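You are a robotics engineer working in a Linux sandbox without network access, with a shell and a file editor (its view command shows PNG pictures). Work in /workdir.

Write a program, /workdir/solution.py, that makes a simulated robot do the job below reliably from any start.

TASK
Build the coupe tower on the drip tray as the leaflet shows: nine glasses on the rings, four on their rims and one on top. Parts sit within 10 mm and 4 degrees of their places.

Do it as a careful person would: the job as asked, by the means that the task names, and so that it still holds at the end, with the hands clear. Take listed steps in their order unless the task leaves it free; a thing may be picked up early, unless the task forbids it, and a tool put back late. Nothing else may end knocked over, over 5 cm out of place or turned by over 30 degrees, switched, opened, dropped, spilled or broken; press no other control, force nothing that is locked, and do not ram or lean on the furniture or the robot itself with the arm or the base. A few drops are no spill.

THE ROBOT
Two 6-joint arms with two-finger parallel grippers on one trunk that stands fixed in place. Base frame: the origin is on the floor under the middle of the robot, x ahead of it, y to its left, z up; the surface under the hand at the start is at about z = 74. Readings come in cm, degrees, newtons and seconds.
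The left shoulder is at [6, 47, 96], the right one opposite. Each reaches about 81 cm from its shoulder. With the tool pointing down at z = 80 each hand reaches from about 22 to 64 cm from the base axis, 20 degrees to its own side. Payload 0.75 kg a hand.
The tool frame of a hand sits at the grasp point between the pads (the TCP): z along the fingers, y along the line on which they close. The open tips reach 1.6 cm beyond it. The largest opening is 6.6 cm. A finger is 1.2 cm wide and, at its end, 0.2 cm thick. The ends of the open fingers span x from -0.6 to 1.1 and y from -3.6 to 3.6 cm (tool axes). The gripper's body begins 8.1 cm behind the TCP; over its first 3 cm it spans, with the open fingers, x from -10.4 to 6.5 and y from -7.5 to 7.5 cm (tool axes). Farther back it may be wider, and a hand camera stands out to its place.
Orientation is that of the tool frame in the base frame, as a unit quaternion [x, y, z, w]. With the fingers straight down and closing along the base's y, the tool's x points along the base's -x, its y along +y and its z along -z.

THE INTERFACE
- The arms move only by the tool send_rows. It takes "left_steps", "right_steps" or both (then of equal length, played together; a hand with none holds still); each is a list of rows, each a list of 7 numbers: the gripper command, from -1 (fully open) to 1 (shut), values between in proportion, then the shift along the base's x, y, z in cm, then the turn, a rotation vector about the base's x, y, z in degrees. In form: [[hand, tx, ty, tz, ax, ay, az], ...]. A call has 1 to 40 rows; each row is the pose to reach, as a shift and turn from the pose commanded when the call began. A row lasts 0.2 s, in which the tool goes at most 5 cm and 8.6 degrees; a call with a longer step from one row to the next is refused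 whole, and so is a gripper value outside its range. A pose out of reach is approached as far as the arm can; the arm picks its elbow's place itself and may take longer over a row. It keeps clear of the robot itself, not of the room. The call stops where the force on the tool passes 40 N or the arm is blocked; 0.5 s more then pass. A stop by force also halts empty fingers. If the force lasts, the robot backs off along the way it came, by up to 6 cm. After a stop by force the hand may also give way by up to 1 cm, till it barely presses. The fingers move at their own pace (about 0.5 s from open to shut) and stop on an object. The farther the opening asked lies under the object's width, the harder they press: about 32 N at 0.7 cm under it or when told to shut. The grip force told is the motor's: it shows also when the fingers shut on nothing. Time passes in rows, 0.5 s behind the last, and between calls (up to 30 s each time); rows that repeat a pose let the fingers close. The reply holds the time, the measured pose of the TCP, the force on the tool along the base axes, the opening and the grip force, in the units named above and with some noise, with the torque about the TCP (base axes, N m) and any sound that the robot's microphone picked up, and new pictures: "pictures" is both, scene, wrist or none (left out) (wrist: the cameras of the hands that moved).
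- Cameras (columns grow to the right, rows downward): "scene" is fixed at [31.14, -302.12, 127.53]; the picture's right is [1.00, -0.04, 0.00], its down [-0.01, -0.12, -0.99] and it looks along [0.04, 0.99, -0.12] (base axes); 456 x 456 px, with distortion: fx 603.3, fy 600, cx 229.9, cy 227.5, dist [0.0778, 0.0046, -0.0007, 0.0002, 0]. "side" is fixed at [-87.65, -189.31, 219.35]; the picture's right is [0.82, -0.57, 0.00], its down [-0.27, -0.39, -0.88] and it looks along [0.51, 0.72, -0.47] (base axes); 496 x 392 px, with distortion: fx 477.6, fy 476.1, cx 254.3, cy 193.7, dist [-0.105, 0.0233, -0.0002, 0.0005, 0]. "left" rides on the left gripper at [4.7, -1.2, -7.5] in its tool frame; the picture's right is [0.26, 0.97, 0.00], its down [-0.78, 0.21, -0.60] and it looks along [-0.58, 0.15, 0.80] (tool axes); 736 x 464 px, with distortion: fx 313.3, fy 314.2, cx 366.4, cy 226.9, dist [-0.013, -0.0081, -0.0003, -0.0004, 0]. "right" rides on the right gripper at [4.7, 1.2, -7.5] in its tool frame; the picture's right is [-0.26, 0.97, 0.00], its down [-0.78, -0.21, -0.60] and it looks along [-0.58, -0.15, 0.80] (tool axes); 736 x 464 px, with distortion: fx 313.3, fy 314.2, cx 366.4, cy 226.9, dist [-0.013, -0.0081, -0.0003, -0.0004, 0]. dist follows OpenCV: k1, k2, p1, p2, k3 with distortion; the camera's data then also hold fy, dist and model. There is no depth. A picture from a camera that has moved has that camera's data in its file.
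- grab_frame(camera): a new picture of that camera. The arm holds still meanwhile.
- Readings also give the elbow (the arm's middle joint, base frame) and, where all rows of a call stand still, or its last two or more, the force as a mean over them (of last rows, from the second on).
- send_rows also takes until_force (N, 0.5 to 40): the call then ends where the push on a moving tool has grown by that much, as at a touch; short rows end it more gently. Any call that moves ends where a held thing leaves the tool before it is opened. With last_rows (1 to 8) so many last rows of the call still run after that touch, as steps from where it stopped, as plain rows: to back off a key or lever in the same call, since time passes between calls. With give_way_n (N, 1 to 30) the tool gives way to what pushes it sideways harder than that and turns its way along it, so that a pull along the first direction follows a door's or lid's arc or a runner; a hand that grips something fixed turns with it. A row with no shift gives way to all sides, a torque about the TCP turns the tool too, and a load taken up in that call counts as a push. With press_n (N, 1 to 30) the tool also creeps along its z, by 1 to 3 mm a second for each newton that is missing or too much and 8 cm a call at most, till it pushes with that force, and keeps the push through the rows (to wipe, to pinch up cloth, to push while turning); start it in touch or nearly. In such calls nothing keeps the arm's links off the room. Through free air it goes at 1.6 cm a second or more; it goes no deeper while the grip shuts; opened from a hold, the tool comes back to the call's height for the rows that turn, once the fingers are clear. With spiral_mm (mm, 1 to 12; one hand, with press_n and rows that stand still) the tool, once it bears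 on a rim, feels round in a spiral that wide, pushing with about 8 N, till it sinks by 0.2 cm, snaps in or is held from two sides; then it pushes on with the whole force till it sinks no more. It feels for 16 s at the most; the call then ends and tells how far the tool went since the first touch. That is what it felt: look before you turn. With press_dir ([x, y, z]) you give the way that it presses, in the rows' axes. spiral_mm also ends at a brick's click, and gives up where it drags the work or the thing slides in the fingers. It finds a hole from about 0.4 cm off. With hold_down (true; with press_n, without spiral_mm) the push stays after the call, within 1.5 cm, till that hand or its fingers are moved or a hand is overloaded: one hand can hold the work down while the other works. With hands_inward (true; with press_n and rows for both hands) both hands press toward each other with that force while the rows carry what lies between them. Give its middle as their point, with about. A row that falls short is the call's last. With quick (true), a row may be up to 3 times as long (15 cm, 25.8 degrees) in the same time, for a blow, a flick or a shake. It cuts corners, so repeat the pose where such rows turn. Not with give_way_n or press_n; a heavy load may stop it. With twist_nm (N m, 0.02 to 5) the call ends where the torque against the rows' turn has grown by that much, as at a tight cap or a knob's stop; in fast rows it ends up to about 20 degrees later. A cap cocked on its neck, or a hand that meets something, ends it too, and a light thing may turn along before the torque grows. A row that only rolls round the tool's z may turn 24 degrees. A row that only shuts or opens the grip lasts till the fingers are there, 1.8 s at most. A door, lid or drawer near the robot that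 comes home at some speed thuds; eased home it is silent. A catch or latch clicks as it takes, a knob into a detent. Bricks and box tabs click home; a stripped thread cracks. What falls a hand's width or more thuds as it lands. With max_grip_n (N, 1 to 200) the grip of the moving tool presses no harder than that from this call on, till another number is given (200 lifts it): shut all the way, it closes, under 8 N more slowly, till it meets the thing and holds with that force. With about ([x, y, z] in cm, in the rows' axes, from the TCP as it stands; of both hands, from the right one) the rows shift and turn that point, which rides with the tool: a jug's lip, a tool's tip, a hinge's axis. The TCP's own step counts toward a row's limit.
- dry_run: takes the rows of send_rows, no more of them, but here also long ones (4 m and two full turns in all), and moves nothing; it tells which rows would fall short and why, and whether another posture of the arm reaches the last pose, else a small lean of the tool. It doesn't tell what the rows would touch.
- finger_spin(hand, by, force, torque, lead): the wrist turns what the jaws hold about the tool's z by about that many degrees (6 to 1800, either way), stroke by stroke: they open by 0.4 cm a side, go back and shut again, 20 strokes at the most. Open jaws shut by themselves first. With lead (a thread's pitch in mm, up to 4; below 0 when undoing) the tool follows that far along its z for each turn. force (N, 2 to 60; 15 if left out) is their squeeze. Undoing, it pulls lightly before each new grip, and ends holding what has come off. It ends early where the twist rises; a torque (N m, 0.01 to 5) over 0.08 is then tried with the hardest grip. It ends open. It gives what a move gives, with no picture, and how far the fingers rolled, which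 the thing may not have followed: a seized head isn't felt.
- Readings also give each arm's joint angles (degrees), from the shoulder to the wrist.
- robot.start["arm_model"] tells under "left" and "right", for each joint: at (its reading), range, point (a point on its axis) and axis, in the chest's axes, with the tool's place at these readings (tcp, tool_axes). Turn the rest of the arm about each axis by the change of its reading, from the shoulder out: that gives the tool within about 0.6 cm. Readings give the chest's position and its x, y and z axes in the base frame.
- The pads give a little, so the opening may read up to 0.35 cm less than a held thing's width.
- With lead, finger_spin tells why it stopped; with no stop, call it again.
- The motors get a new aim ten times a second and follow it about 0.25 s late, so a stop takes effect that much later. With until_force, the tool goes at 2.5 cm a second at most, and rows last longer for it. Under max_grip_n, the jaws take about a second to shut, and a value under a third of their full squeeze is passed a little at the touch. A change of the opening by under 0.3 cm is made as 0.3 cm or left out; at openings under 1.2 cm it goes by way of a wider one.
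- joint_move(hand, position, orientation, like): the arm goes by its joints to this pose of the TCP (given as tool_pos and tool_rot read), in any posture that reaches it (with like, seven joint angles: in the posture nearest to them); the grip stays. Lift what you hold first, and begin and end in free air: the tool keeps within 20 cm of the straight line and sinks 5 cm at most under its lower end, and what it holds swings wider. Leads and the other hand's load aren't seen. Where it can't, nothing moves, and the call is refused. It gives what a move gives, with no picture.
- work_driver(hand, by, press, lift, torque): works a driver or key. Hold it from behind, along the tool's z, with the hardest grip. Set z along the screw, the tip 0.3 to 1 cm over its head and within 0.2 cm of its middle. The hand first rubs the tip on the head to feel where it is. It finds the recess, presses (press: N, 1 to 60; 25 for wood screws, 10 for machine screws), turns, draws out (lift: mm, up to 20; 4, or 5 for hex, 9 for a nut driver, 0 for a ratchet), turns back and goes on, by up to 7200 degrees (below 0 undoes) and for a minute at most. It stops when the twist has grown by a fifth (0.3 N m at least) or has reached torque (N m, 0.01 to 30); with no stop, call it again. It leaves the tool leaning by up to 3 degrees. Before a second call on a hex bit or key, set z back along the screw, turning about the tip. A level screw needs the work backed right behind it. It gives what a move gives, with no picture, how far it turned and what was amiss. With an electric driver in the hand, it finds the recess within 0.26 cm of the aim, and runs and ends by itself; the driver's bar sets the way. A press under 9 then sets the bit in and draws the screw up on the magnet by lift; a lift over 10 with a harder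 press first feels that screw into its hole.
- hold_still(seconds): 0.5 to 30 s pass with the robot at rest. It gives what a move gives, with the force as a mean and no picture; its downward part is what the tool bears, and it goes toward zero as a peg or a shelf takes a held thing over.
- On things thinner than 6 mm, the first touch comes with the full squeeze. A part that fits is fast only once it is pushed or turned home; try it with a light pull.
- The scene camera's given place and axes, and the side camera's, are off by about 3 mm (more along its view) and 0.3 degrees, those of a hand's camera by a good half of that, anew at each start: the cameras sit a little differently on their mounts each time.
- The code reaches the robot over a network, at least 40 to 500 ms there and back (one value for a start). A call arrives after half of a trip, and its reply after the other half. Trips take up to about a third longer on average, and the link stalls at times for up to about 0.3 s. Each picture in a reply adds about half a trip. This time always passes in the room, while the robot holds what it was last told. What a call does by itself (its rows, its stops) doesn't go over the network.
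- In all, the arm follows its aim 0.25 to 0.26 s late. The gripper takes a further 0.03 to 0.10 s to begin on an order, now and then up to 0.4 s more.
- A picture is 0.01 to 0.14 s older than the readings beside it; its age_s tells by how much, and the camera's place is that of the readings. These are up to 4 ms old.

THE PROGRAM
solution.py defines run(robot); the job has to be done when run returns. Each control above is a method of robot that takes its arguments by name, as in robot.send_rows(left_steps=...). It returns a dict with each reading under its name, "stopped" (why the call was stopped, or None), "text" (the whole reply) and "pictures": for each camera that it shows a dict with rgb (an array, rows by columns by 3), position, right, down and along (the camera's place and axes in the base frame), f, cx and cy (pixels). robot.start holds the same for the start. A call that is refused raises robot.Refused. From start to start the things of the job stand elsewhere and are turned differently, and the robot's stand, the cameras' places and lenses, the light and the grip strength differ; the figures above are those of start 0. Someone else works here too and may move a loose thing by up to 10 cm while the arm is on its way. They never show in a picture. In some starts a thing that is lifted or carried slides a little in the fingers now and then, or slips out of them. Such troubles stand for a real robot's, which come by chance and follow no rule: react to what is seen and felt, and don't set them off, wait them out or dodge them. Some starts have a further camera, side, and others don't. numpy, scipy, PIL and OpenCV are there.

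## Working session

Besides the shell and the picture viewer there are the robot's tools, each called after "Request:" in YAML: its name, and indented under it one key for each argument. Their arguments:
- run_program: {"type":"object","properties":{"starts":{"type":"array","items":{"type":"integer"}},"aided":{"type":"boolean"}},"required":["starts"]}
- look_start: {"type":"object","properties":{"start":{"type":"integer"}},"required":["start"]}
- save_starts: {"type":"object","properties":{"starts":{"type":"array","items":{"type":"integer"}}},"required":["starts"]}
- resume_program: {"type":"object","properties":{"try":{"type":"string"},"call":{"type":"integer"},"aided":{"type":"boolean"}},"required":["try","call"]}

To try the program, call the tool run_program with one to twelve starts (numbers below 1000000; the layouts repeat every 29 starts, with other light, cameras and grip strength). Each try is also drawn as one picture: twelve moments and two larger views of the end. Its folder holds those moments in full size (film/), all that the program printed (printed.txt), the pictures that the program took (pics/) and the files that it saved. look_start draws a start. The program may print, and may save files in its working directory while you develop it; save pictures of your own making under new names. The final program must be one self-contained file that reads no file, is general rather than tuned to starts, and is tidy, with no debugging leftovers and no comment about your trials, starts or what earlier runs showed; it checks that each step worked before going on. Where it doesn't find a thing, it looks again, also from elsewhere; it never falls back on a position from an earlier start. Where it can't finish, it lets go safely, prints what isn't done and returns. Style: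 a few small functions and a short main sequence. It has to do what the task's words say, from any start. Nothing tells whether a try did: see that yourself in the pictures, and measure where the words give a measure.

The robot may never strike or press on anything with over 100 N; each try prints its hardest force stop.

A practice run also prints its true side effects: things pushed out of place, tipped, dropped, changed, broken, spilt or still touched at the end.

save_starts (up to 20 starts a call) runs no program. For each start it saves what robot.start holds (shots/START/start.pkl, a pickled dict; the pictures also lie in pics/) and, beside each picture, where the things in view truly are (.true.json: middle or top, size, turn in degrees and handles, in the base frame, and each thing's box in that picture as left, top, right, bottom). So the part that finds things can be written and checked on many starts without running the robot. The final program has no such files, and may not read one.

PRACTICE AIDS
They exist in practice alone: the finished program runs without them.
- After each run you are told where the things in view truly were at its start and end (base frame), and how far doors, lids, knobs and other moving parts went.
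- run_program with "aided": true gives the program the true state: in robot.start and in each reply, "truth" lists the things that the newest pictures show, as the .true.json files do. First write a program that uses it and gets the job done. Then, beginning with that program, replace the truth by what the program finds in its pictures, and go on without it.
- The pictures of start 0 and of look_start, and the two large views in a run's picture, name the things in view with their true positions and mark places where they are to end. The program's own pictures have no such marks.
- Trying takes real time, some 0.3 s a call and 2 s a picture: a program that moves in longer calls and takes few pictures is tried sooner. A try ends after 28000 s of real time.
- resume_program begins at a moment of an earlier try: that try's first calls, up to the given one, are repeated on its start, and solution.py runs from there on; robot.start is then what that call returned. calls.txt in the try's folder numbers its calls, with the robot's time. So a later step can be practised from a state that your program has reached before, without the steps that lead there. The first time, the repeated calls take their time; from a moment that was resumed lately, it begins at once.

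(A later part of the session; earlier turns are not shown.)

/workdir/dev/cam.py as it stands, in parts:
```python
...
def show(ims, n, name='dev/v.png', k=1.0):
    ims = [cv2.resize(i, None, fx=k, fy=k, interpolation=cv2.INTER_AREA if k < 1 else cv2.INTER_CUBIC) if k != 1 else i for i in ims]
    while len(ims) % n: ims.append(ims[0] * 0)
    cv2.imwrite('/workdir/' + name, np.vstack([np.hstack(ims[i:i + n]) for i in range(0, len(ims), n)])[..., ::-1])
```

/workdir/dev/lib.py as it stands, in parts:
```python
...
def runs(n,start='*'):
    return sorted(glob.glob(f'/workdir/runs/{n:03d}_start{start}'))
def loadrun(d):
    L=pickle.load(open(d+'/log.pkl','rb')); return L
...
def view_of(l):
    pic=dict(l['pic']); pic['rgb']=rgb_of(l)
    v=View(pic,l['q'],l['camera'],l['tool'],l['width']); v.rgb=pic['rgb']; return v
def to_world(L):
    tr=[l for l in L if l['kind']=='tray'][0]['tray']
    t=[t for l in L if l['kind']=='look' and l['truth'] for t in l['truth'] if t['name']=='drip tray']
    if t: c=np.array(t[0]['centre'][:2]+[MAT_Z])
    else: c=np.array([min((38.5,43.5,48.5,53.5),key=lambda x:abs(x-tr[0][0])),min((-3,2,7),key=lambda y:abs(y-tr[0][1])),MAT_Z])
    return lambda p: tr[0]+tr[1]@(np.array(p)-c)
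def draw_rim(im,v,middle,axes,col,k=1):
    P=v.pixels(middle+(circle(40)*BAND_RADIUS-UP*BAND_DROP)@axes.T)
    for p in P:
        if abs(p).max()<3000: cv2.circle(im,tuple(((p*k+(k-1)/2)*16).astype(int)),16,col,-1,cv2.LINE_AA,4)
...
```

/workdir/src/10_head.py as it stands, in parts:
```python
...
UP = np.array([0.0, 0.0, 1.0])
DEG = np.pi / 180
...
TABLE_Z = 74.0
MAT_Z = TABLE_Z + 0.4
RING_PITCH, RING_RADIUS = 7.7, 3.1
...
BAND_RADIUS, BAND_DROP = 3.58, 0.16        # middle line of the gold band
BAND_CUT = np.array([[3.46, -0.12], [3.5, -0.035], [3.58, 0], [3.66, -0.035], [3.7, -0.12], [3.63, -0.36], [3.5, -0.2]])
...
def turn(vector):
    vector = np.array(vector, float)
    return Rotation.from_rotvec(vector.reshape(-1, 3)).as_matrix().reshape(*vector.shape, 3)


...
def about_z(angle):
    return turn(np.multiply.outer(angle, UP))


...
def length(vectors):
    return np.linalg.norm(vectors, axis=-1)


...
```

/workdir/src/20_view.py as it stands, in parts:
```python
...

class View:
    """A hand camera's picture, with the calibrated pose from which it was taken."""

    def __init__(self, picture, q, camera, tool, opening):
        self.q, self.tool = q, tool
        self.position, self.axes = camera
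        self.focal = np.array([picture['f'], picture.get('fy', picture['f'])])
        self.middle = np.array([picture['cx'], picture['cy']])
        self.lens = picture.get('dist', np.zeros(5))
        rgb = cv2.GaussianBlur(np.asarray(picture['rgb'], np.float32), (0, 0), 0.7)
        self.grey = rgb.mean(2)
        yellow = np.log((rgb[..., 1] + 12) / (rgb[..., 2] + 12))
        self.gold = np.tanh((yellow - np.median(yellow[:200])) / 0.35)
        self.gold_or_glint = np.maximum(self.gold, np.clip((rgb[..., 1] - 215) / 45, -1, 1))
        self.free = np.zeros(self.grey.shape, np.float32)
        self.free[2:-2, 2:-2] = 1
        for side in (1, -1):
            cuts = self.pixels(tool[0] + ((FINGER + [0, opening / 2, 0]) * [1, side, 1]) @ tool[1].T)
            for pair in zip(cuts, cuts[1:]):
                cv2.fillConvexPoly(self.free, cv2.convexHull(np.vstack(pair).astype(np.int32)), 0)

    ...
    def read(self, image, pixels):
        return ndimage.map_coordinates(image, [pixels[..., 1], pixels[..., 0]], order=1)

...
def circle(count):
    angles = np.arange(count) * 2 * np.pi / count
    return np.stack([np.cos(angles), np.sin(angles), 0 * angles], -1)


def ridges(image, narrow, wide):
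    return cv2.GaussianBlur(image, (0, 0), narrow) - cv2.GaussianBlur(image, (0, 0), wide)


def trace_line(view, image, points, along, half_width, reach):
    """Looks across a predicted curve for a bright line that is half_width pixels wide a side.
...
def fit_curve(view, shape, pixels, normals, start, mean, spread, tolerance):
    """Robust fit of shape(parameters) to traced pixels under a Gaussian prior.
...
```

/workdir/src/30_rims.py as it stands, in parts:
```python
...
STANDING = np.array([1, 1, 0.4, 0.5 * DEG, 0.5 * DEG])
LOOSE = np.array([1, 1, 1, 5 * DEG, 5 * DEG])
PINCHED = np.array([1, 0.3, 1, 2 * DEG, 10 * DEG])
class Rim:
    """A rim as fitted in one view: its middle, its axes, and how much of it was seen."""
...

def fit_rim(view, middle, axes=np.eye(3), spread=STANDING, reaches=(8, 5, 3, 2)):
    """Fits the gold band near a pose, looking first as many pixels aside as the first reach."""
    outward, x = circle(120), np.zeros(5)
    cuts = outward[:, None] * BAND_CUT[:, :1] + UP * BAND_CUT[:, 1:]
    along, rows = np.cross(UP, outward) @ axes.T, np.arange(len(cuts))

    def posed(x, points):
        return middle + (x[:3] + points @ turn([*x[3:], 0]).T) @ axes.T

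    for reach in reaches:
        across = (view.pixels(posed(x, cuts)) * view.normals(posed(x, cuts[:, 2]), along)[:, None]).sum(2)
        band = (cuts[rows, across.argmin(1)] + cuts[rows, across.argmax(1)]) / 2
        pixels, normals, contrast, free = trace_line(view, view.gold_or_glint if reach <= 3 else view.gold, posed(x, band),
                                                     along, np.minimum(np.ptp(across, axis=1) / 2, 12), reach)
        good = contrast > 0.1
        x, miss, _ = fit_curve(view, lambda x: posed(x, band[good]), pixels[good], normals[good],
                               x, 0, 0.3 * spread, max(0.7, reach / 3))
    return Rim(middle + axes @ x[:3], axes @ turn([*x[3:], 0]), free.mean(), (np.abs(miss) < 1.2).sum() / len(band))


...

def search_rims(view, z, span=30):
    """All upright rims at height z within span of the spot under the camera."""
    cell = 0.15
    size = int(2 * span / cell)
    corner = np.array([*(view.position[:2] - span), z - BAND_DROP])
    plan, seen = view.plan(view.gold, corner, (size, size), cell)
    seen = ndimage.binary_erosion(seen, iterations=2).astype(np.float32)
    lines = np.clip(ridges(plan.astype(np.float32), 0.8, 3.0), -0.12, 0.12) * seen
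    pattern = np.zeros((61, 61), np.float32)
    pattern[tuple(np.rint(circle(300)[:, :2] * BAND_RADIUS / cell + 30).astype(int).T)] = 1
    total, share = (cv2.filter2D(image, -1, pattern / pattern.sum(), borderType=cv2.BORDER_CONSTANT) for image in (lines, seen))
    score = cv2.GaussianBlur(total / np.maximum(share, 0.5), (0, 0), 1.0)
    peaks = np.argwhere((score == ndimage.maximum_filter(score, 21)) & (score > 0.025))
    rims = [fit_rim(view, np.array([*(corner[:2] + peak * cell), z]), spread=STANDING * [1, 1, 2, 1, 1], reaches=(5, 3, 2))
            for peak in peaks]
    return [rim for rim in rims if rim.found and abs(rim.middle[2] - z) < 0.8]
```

View /workdir/dev/v.png

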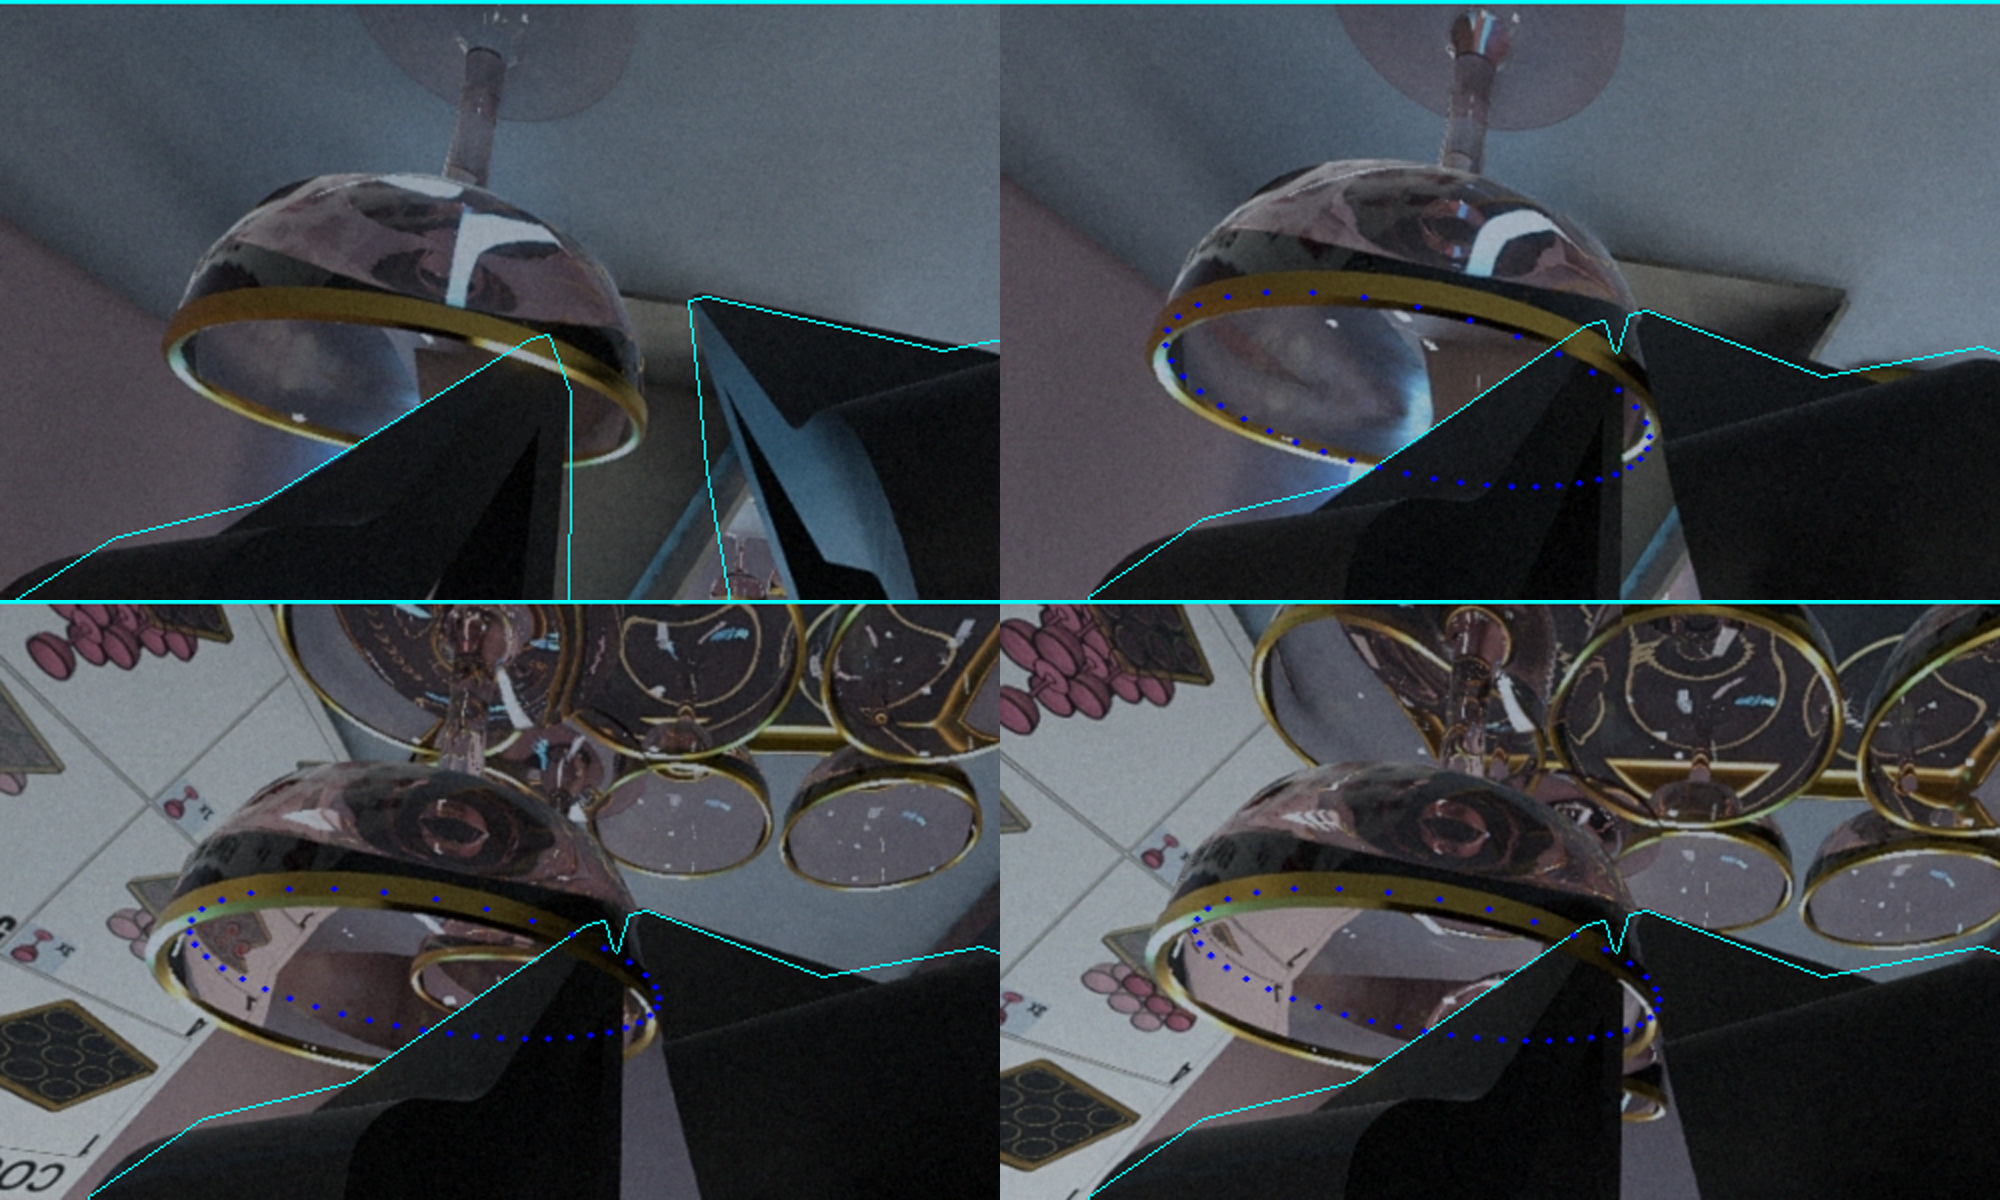

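```bash
cd /workdir; python3 - <<'E'
s=open('src/10_head.py').read()
s=s.replace("MAT_Z = TABLE_Z + 0.4","MAT_Z = TABLE_Z + 0.5")
open('src/10_head.py','w').write(s)
s=open('src/20_view.py').read()
a=s.index("        yellow = np.log"); b=s.index("        self.free = np.zeros")
s=s[:a]+'''        self.gold, self.glint = gold_and_glint(rgb)
'''+s[b:]
s=s.replace('''class View:''','''def gold_and_glint(rgb):
    """How yellow each pixel is, and how much it is a thin streak of the picture's brightest light."""
    green, blue = np.moveaxis(rgb[..., 1:], -1, 0) / np.percentile(rgb[..., 1], 99.95)
    yellow = np.log((green + 0.04) / (blue + 0.04))
    bright = np.clip((green - 0.7) / 0.25, 0, 1)
    return (np.tanh((yellow - np.median(yellow[:200])) / 0.35),
            cv2.morphologyEx(bright, cv2.MORPH_TOPHAT, np.ones((9, 9))))


class View:''')
open('src/20_view.py','w').write(s)
s=open('src/30_rims.py').read()
a=s.index("def fit_rim"); b=s.index("def search_rims")
s=s[:a]+'''def fit_rim(view, middle, axes=np.eye(3), spread=STANDING, start=np.zeros(5), reaches=(7, 4, 3, 2)):
    """Fits the gold band near a pose, looking first as many pixels aside as the first reach."""
    outward, x = circle(120), start
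    cuts = outward[:, None] * BAND_CUT[:, :1] + UP * BAND_CUT[:, 1:]
    along, rows = np.cross(UP, outward) @ axes.T, np.arange(len(cuts))
    image = np.minimum(view.gold + view.glint, 1)

    def posed(x, points):
        return middle + (x[:3] + points @ turn([*x[3:], 0]).T) @ axes.T

    for reach in reaches:
        across = (view.pixels(posed(x, cuts)) * view.normals(posed(x, cuts[:, 2]), along)[:, None]).sum(2)
        band = (cuts[rows, across.argmin(1)] + cuts[rows, across.argmax(1)]) / 2
        pixels, normals, contrast, free = trace_line(view, image, posed(x, band), along,
                                                     np.minimum(np.ptp(across, axis=1) / 2, 12), reach)
        good = contrast > 0.1
        x, miss, _ = fit_curve(view, lambda x: posed(x, band[good]), pixels[good], normals[good],
                               x, 0, 0.3 * spread, max(0.7, reach / 3))
    return Rim(middle + axes @ x[:3], axes @ turn([*x[3:], 0]), free.mean(), (np.abs(miss) < 1.2).sum() / len(band))


def best_rim(view, middle, axes=np.eye(3), spread=STANDING):
    """Tries poses all over the spread and fits the rim from the likeliest of them."""
    band = circle(48) * BAND_RADIUS - UP * BAND_DROP
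    image = np.clip(ridges(np.minimum(view.gold + view.glint, 1), 2.5, 12), -0.25, 0.25) * view.free
    chance, poses = np.random.default_rng(0), np.zeros((1, 5))
    for width in (0.6, 0.2, 0.07):
        poses = np.repeat(poses, 3000 // len(poses), 0)
        poses += chance.normal(size=poses.shape) * spread * width
        tilted = band @ np.swapaxes(turn(np.c_[poses[:, 3:], 0 * poses[:, 0]]), 1, 2)
        scores = view.read(image, view.pixels(middle + (poses[:, None, :3] + tilted) @ axes.T)).mean(1)
        poses = poses[np.argsort(0.002 * ((poses / spread) ** 2).sum(1) - scores)[:30]]
    return max((fit_rim(view, middle, axes, spread, start) for start in (np.zeros(5), poses[0])), key=lambda rim: rim.traced)


'''+s[b:]
open('src/30_rims.py','w').write(s)
E
cd dev; cat > t8.py <<'E'
# evaluate rim fits on logged close-ups
from lib import *
import lib,sys,time
def cases(ds,kinds=('pick_up','measure_grip')):
    for d in ds:
        L=loadrun(d); W=to_world(L); mat=74.4 if '/009' in d else MAT_Z
        for i,l in enumerate(L):
            if l['kind']=='plan': p=l
            if l['kind']=='look' and l['by'][0] in kinds and l['truth']:
                pos,ax=l['tool']; g=ax@p['grip'][1].T; m=pos-g@p['grip'][0]
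                T=[t for t in l['truth'] if t['name']=='coupe']
                if l['by'][0]=='pick_up': m=p['rim']
                if not T: continue
                t=min(T,key=lambda t:length(W(t['centre'])+UP*4.45-m)); c=W(t['centre'])+UP*(mat-MAT_Z+.04)
                if length(c+UP*4.45-m)>2: continue
                if l['by'][0]=='pick_up':
                    back=(m-pos)@ax[:,2]; kind='high' if back>7 else 'near' if back>3 else 'in'
                else: kind='held'
                yield dict(d=d[-14:],l=l,kind=kind,m=m,g=g,c=c,tilt=t['tilt'],lean=round(np.arcsin(-p['grip'][1][0,2])/DEG),step=p['step'])
def evaluate(C,verbose=True,ims=None):
    R=[]
    for k in C:
        v=k.get('v') or view_of(k['l'])
        if k['kind']=='held': r=best_rim(v,k['m'],k['g'],PINCHED)
        elif k['kind']=='in': r=best_rim(v,k['m'],about_z(np.arctan2(k['g'][1,0],k['g'][0,0])),LOOSE*[1,1,1,2,2])
        else: r=best_rim(v,k['m'])
        e=r.middle-r.axes[:,2]*4.45-k['c']; y=about_z(np.arctan2(k['g'][1,0],k['g'][0,0])); s=1 if k['l']['arm']=='right' else -1
        R.append([*(e@y*[1,s,1]),*(r.axes[:,2]@y*[1,s,1])[:2]/DEG,r.tilt/DEG-k['tilt'],r.traced/r.in_view])
        if verbose and(not r.found or length(e)>.35 or abs(R[-1][5])>2.2):
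            print(k['d'],k['step'],k['l']['n'],k['kind'],k['lean'],np.array(R[-1]),k['tilt'])
            if ims is not None:
                im=v.rgb.copy(); draw_rim(im,v,r.middle,r.axes,(0,0,255)); ims.append(im[:300,130:610])
    R=np.array(R)
    for kind in('high','near','in','held'):
        for lo,hi in((-15,30),(-40,-15)):
            s=np.array([k['kind']==kind and lo<k['lean']<=hi for k in C])
            if s.any(): print(kind.ljust(5),lo,s.sum(),'mean',R[s].mean(0),'std',R[s].std(0),'min share',R[s,-1].min().round(2))
    return R
if __name__=='__main__':
    C=list(cases([d for n in sys.argv[1:] for d in runs(int(n))])); t=time.time(); ims=[]
    evaluate(C,ims=ims); print((time.time()-t)/len(C))
    if ims: show(ims[:12],4)
E
python3 t8.py 9
```

```text
uns/009_start3 5 325 held 0 [ 0.02  0.11  0.24 -0.15 -0.84 -0.15  0.48] 1
uns/009_start3 10 480 high -37 [-0.21  0.16  0.27 -0.33  0.05  0.34  0.93] 0
uns/009_start3 10 482 near -37 [-0.24  0.16  0.24 -0.32  0.09  0.33  0.89] 0
uns/009_start3 10 489 held -37 [ 0.09  0.24  0.09 -3.05 -0.02 -0.95  0.34] 4
uns/009_start3 10 491 held -37 [ 0.03  0.19 -0.08 -1.21  0.52 -2.68  0.3 ] 4
uns/009_start3 10 493 held -37 [-0.1   0.27 -0.3   1.07  0.42 -3.85  0.29] 5
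uns/009_start3 10 495 held -37 [ 0.15  0.22  0.17 -4.38  0.12  0.39  0.27] 4
uns/009_start3 10 497 held -37 [ 0.28  0.21  0.17 -5.97  0.69  1.02  0.33] 5
uns/009_start3 10 499 held -37 [ 0.3   0.25  0.28 -6.15  0.69  1.2   0.37] 5
uns/009_start3 12 561 held 0 [-0.04  0.09  0.02  0.3  -1.23  0.27  0.49] 1
uns/009_start3 12 563 held 0 [ 0.03  0.02  0.06 -1.64 -1.65  2.33  0.51] 0
high  -15 13 mean [ 0.    0.04  0.12 -0.05  0.11  0.12  0.96] std [0.04 0.03 0.04 0.02 0.02 0.03 0.02] min share 0.9
high  -40 5 mean [-0.08  0.09  0.15 -0.19  0.02  0.21  0.73] std [0.07 0.06 0.06 0.07 0.06 0.07 0.15] min share 0.54
near  -15 12 mean [-0.    0.03  0.1  -0.03  0.09  0.11  0.9 ] std [0.03 0.04 0.02 0.03 0.03 0.03 0.04] min share 0.83
near  -40 2 mean [-0.17  0.06  0.18 -0.2   0.09  0.23  0.84] std [0.07 0.09 0.06 0.12 0.   0.11 0.05] min share 0.78
in    -15 12 mean [ 0.03 -0.03  0.07 -0.4   0.84  0.96  0.87] std [0.05 0.04 0.02 0.2  0.21 0.19 0.04] min share 0.78
in    -40 2 mean [-0.01 -0.04  0.09 -0.82  0.56  1.    0.87] std [0.05 0.05 0.05 0.19 0.01 0.15 0.05] min share 0.81
held  -15 72 mean [ 0.03  0.03  0.09  0.04 -0.26 -0.1   0.71] std [0.07 0.06 0.05 1.03 0.54 0.71 0.11] min share 0.48
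held  -40 12 mean [ 0.05  0.14  0.09 -1.83  0.15 -0.4   0.53] std [0.12 0.1  0.15 2.44 0.4  1.53 0.23] min share 0.27
0.12817810498751125
```

```bash
cd /workdir; sed -i 's/MAT_Z = TABLE_Z + 0.5/MAT_Z = TABLE_Z + 0.45/' src/10_head.py; cd dev; cat > t9.py <<'E'
from t8 import *
import lib
C=[k for k in cases(runs(9,3)) if k['l']['n'] in(486,489,495,325)]
ims=[]
_t=lib.trace_line
for k in C:
    v=view_of(k['l']); out=[]
    def tl(*a):
        r=_t(*a); out.append((a,r)); return r
    lib.trace_line=tl
    r=best_rim(v,k['m'],k['g'] if k['kind']=='held' else np.eye(3),PINCHED if k['kind']=='held' else LOOSE)
    r=fit_rim(v,r.middle,r.axes,PINCHED,reaches=(2,))
    a,(px,nr,con,fr)=out[-1]
    K=3
    for base in(v.rgb*1.4,np.repeat((a[1]*200+55)[...,None],3,2)):
        im=cv2.resize(np.clip(base,0,255).astype(np.uint8),None,fx=K,fy=K,interpolation=cv2.INTER_CUBIC)
        P=v.pixels(a[2])
        for p,n,h,c,f in zip(P,nr,a[4],con,fr):
            if f:
                for s in(1,-1): cv2.circle(im,tuple((((p+s*h*n)*K+1)*16).astype(int)),24,(0,0,255) if c>.1 else (255,0,0),-1,cv2.LINE_AA,4)
        y0=int(P[:,1].min()-15)*K
        ims.append(im[y0:y0+420,110*K:400*K])
show(ims,2)
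E
python3 t9.py
```

```text
(no output)
```

View /workdir/dev/v.png

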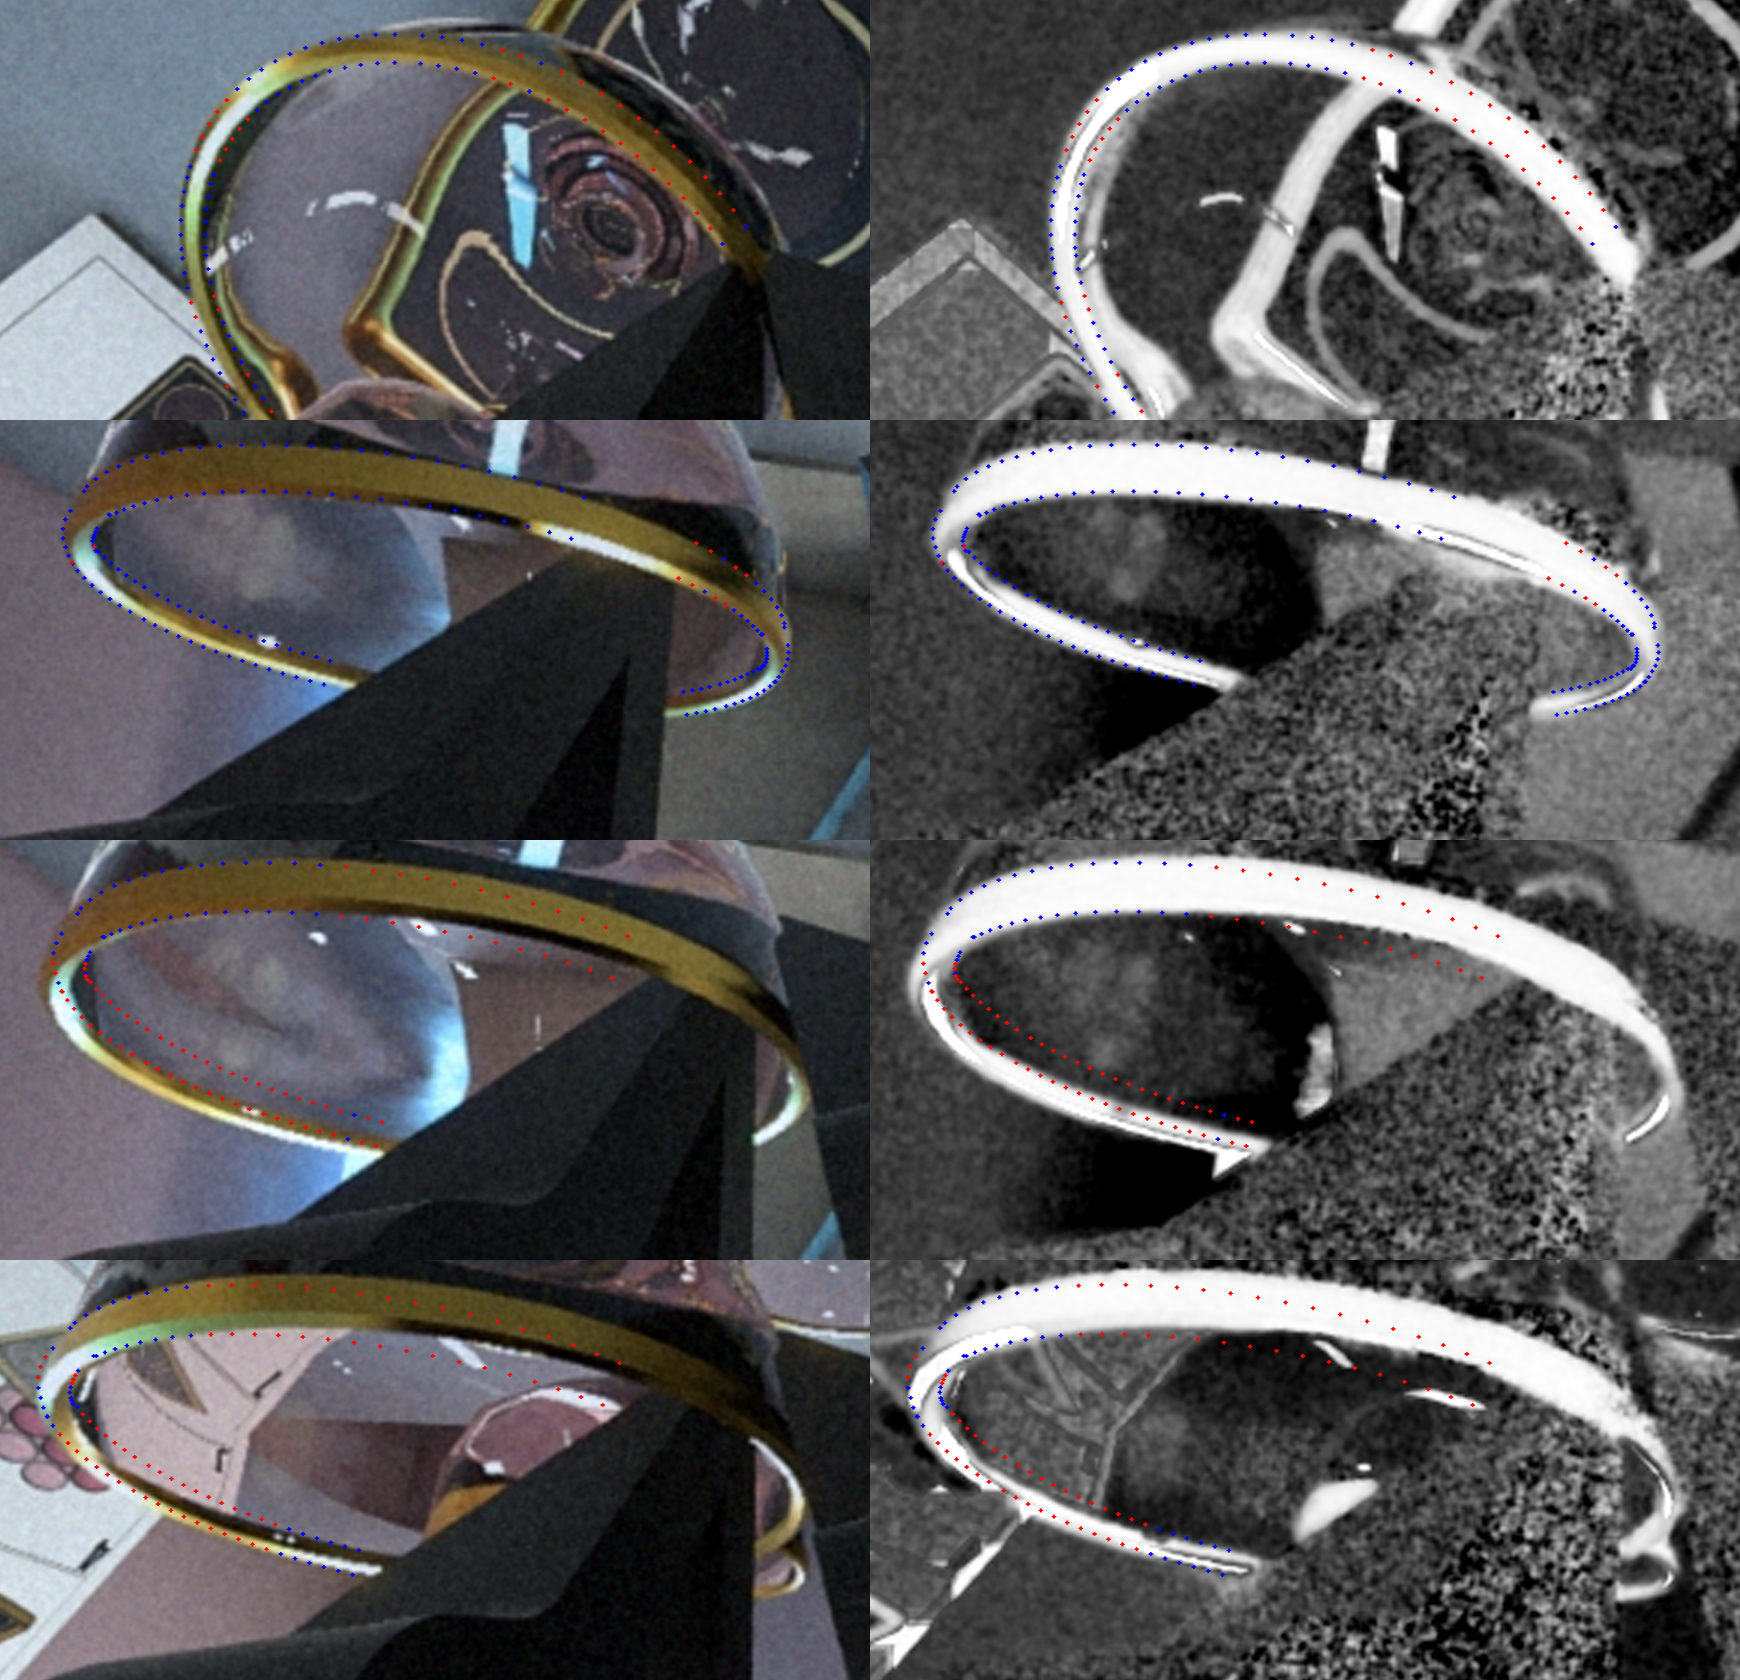

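```bash
cd /workdir/dev; cat > t10.py <<'E'
from t8 import *
import t8
C=[k for k in cases(runs(9)) if k['kind']=='held']
for k in C: k['v']=view_of(k['l'])
for sp in ([1,.3,1,2,10],[1,.6,1,4,10],[1,1,1,8,10],[1.5,1.5,1.5,12,15]):
    t8.PINCHED=np.array(sp)*[1,1,1,DEG,DEG]; print(sp); evaluate(C)
for k in C:
    if k['lean']<-20:
        r=best_rim(k['v'],k['m'],k['g'],t8.PINCHED); p,a=k['l']['tool']; print(k['step'],r.traced.round(2),k['g'].T@(r.middle-k['m']),k['g'].T@r.axes[:,2]/DEG,k['l']['width'])
E
python3 t10.py
```

```text
[1, 0.3, 1, 2, 10]
uns/009_start3 5 325 held 0 [ 0.02  0.11  0.14 -0.15 -0.84 -0.15  0.48] 1
uns/009_start3 10 489 held -37 [ 0.09  0.24 -0.01 -3.05 -0.02 -0.95  0.34] 4
uns/009_start3 10 491 held -37 [ 0.03  0.19 -0.18 -1.21  0.52 -2.68  0.3 ] 4
uns/009_start3 10 493 held -37 [-0.1   0.27 -0.4   1.07  0.42 -3.85  0.29] 5
uns/009_start3 10 495 held -37 [ 0.15  0.22  0.07 -4.38  0.12  0.39  0.27] 4
uns/009_start3 10 497 held -37 [ 0.28  0.21  0.07 -5.97  0.69  1.02  0.33] 5
uns/009_start3 10 499 held -37 [ 0.3   0.25  0.18 -6.15  0.69  1.2   0.37] 5
uns/009_start3 12 561 held 0 [-0.04  0.09 -0.08  0.3  -1.23  0.27  0.49] 1
uns/009_start3 12 563 held 0 [ 0.03  0.02 -0.04 -1.64 -1.65  2.33  0.51] 0
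held  -15 72 mean [ 0.03  0.03 -0.01  0.04 -0.26 -0.1   0.71] std [0.07 0.06 0.05 1.03 0.54 0.71 0.11] min share 0.48
held  -40 12 mean [ 0.05  0.14 -0.01 -1.83  0.15 -0.4   0.53] std [0.12 0.1  0.15 2.44 0.4  1.53 0.23] min share 0.27
[1, 0.6, 1, 4, 10]
uns/009_start3 5 325 held 0 [ 0.02  0.18  0.2  -0.17 -1.24  0.25  0.5 ] 1
uns/009_start3 12 563 held 0 [ 0.04 -0.01 -0.08 -1.78 -1.66  2.44  0.51] 0
held  -15 72 mean [ 0.02  0.01 -0.03  0.25  0.01 -0.08  0.72] std [0.07 0.08 0.07 1.01 0.64 0.72 0.1 ] min share 0.5
held  -40 12 mean [-0.09  0.08  0.01 -1.21  2.21  0.17  0.76] std [0.05 0.11 0.04 1.51 1.99 0.52 0.09] min share 0.63
[1, 1, 1, 8, 10]
uns/009_start3 0 135 held 0 [ 0.05 -0.27 -0.23 -0.21  1.4   0.41  0.67] 1
uns/009_start3 5 325 held 0 [ 0.03  0.24  0.25 -0.34 -1.82  0.85  0.5 ] 1
uns/009_start3 5 327 held 0 [-0.05  0.41  0.26  0.17 -1.91  0.92  0.66] 1
uns/009_start3 5 329 held 0 [-0.01  0.33  0.22 -0.78 -1.78  0.94  0.63] 1
uns/009_start3 5 331 held 0 [-0.03  0.33  0.21 -0.56 -0.77 -0.04  0.63] 1
uns/009_start3 8 427 held 0 [-0.04 -0.28 -0.27  1.75  1.03  0.03  0.68] 2
uns/009_start3 8 431 held 0 [-0.08 -0.23 -0.26  1.46  0.68  0.61  0.6 ] 1
uns/009_start3 12 559 held 0 [-0.08 -0.13 -0.14  0.37  0.45  0.58  0.5 ] 0
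uns/009_start3 12 563 held 0 [ 0.08 -0.08 -0.12 -2.19 -1.65  2.74  0.47] 0
held  -15 72 mean [ 0.02 -0.06 -0.08  0.23  0.39  0.11  0.72] std [0.07 0.14 0.12 0.99 0.9  0.8  0.1 ] min share 0.47
held  -40 12 mean [-0.02 -0.05 -0.04 -1.2   2.73  0.6   0.75] std [0.05 0.11 0.04 1.62 2.16 0.7  0.1 ] min share 0.6
[1.5, 1.5, 1.5, 12, 15]
uns/009_start3 0 125 held 0 [-0.1  -0.36 -0.27  0.7   1.87  2.    0.68] 0
uns/009_start3 0 127 held 0 [ 0.01 -0.29 -0.31  0.93  0.9   0.29  0.75] 1
uns/009_start3 0 129 held 0 [ 0.03 -0.27 -0.23  1.19  0.94 -0.49  0.7 ] 2
uns/009_start3 0 131 held 0 [-0.01 -0.37 -0.34  0.79  2.6   1.72  0.67] 1
uns/009_start3 0 133 held 0 [ 0.12 -0.55 -0.38 -0.8   1.69  0.87  0.66] 1
uns/009_start3 0 135 held 0 [ 0.04 -0.36 -0.3  -0.01  1.96  0.96  0.71] 1
uns/009_start3 1 199 held 0 [ 0.11 -0.31 -0.2  -0.26  1.18  0.2   0.65] 1
uns/009_start3 2 233 held 0 [-0.19  0.28  0.19  0.74 -1.33  0.52  0.76] 1
uns/009_start3 3 265 held 0 [ 0.04 -0.28 -0.21  0.71  2.01  1.13  0.61] 1
uns/009_start3 5 325 held 0 [ 0.14  0.39  0.45 -1.94 -2.41  2.1   0.52] 1
uns/009_start3 5 327 held 0 [-0.06  0.39  0.22  0.39 -1.78  0.83  0.63] 1
uns/009_start3 5 331 held 0 [-0.02  0.31  0.19 -0.63 -0.68 -0.08  0.61] 1
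uns/009_start3 7 391 held 0 [ 0.22 -0.26 -0.19 -0.65  1.84  0.95  0.84] 1
uns/009_start3 7 395 held 0 [ 0.06 -0.25 -0.3   1.17  1.39  0.81  0.67] 1
uns/009_start3 7 397 held 0 [ 0.01 -0.3  -0.28  1.43  1.6   1.15  0.67] 1
uns/009_start3 7 399 held 0 [ 0.01 -0.28 -0.27  1.6   1.93  0.5   0.67] 2
uns/009_start3 8 423 held 0 [ 0.05 -0.38 -0.25 -1.85  2.88  2.42  0.88] 1
uns/009_start3 8 425 held 0 [ 0.03 -0.42 -0.33  0.44  1.7   0.76  0.83] 1
uns/009_start3 8 427 held 0 [-0.05 -0.37 -0.34  1.87  1.56  0.44  0.68] 2
uns/009_start3 8 429 held 0 [-0.08 -0.27 -0.29  0.91  1.2   0.51  0.62] 1
uns/009_start3 8 431 held 0 [-0.12 -0.22 -0.25  1.97  1.14  1.28  0.59] 1
uns/009_start3 8 433 held 0 [-0.09 -0.23 -0.3   1.31  0.67  0.47  0.6 ] 1
uns/009_start3 12 557 held 0 [ 0.07 -0.38 -0.36 -0.09  3.02  2.02  0.61] 1
uns/009_start3 12 559 held 0 [-0.05 -0.26 -0.24  0.08  0.89  0.9   0.48] 0
uns/009_start3 12 561 held 0 [-0.07  0.07 -0.05  4.04 -2.07  3.55  0.46] 1
uns/009_start3 12 563 held 0 [-0.08 -0.32 -0.27  0.35  2.04  2.07  0.48] 0
held  -15 72 mean [ 0.02 -0.09 -0.1   0.31  0.54  0.34  0.72] std [0.08 0.2  0.16 1.1  1.12 0.92 0.11] min share 0.46
held  -40 12 mean [-0.03 -0.02 -0.03 -1.2   2.62  0.56  0.75] std [0.06 0.15 0.06 1.6  2.28 0.72 0.1 ] min share 0.61
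6 0.48 [-0.1   0.01  0.06] [-1.2  -1.96 57.25] 0.3
6 0.47 [-0.06  0.06  0.03] [-1.3  -2.45 57.23] 0.3
6 0.39 [-0.17 -0.12  0.18] [-1.46 -1.49 57.26] 0.24
6 0.32 [-0.18 -0.13  0.18] [-1.3  -1.42 57.26] 0.24
6 0.37 [-0.25 -0.24  0.3 ] [-1.9  -0.86 57.26] 0.24
6 0.32 [-0.17 -0.1   0.17] [-0.93 -1.85 57.26] 0.24
10 0.46 [-0.1  -0.03  0.14] [-1.76  5.31 57.02] 0.4
10 0.42 [-0.11 -0.02  0.16] [-2.33  5.16 57.02] 0.4
10 0.38 [-0.26  0.23  0.26] [-2.51  4.18 57.09] 0.4
10 0.38 [-0.19  0.14  0.24] [-2.6   4.65 57.05] 0.4
10 0.32 [-0.18  0.13  0.22] [-2.5   4.92 57.03] 0.4
10 0.33 [-0.15  0.1   0.26] [-3.23  5.28 56.96] 0.4
```

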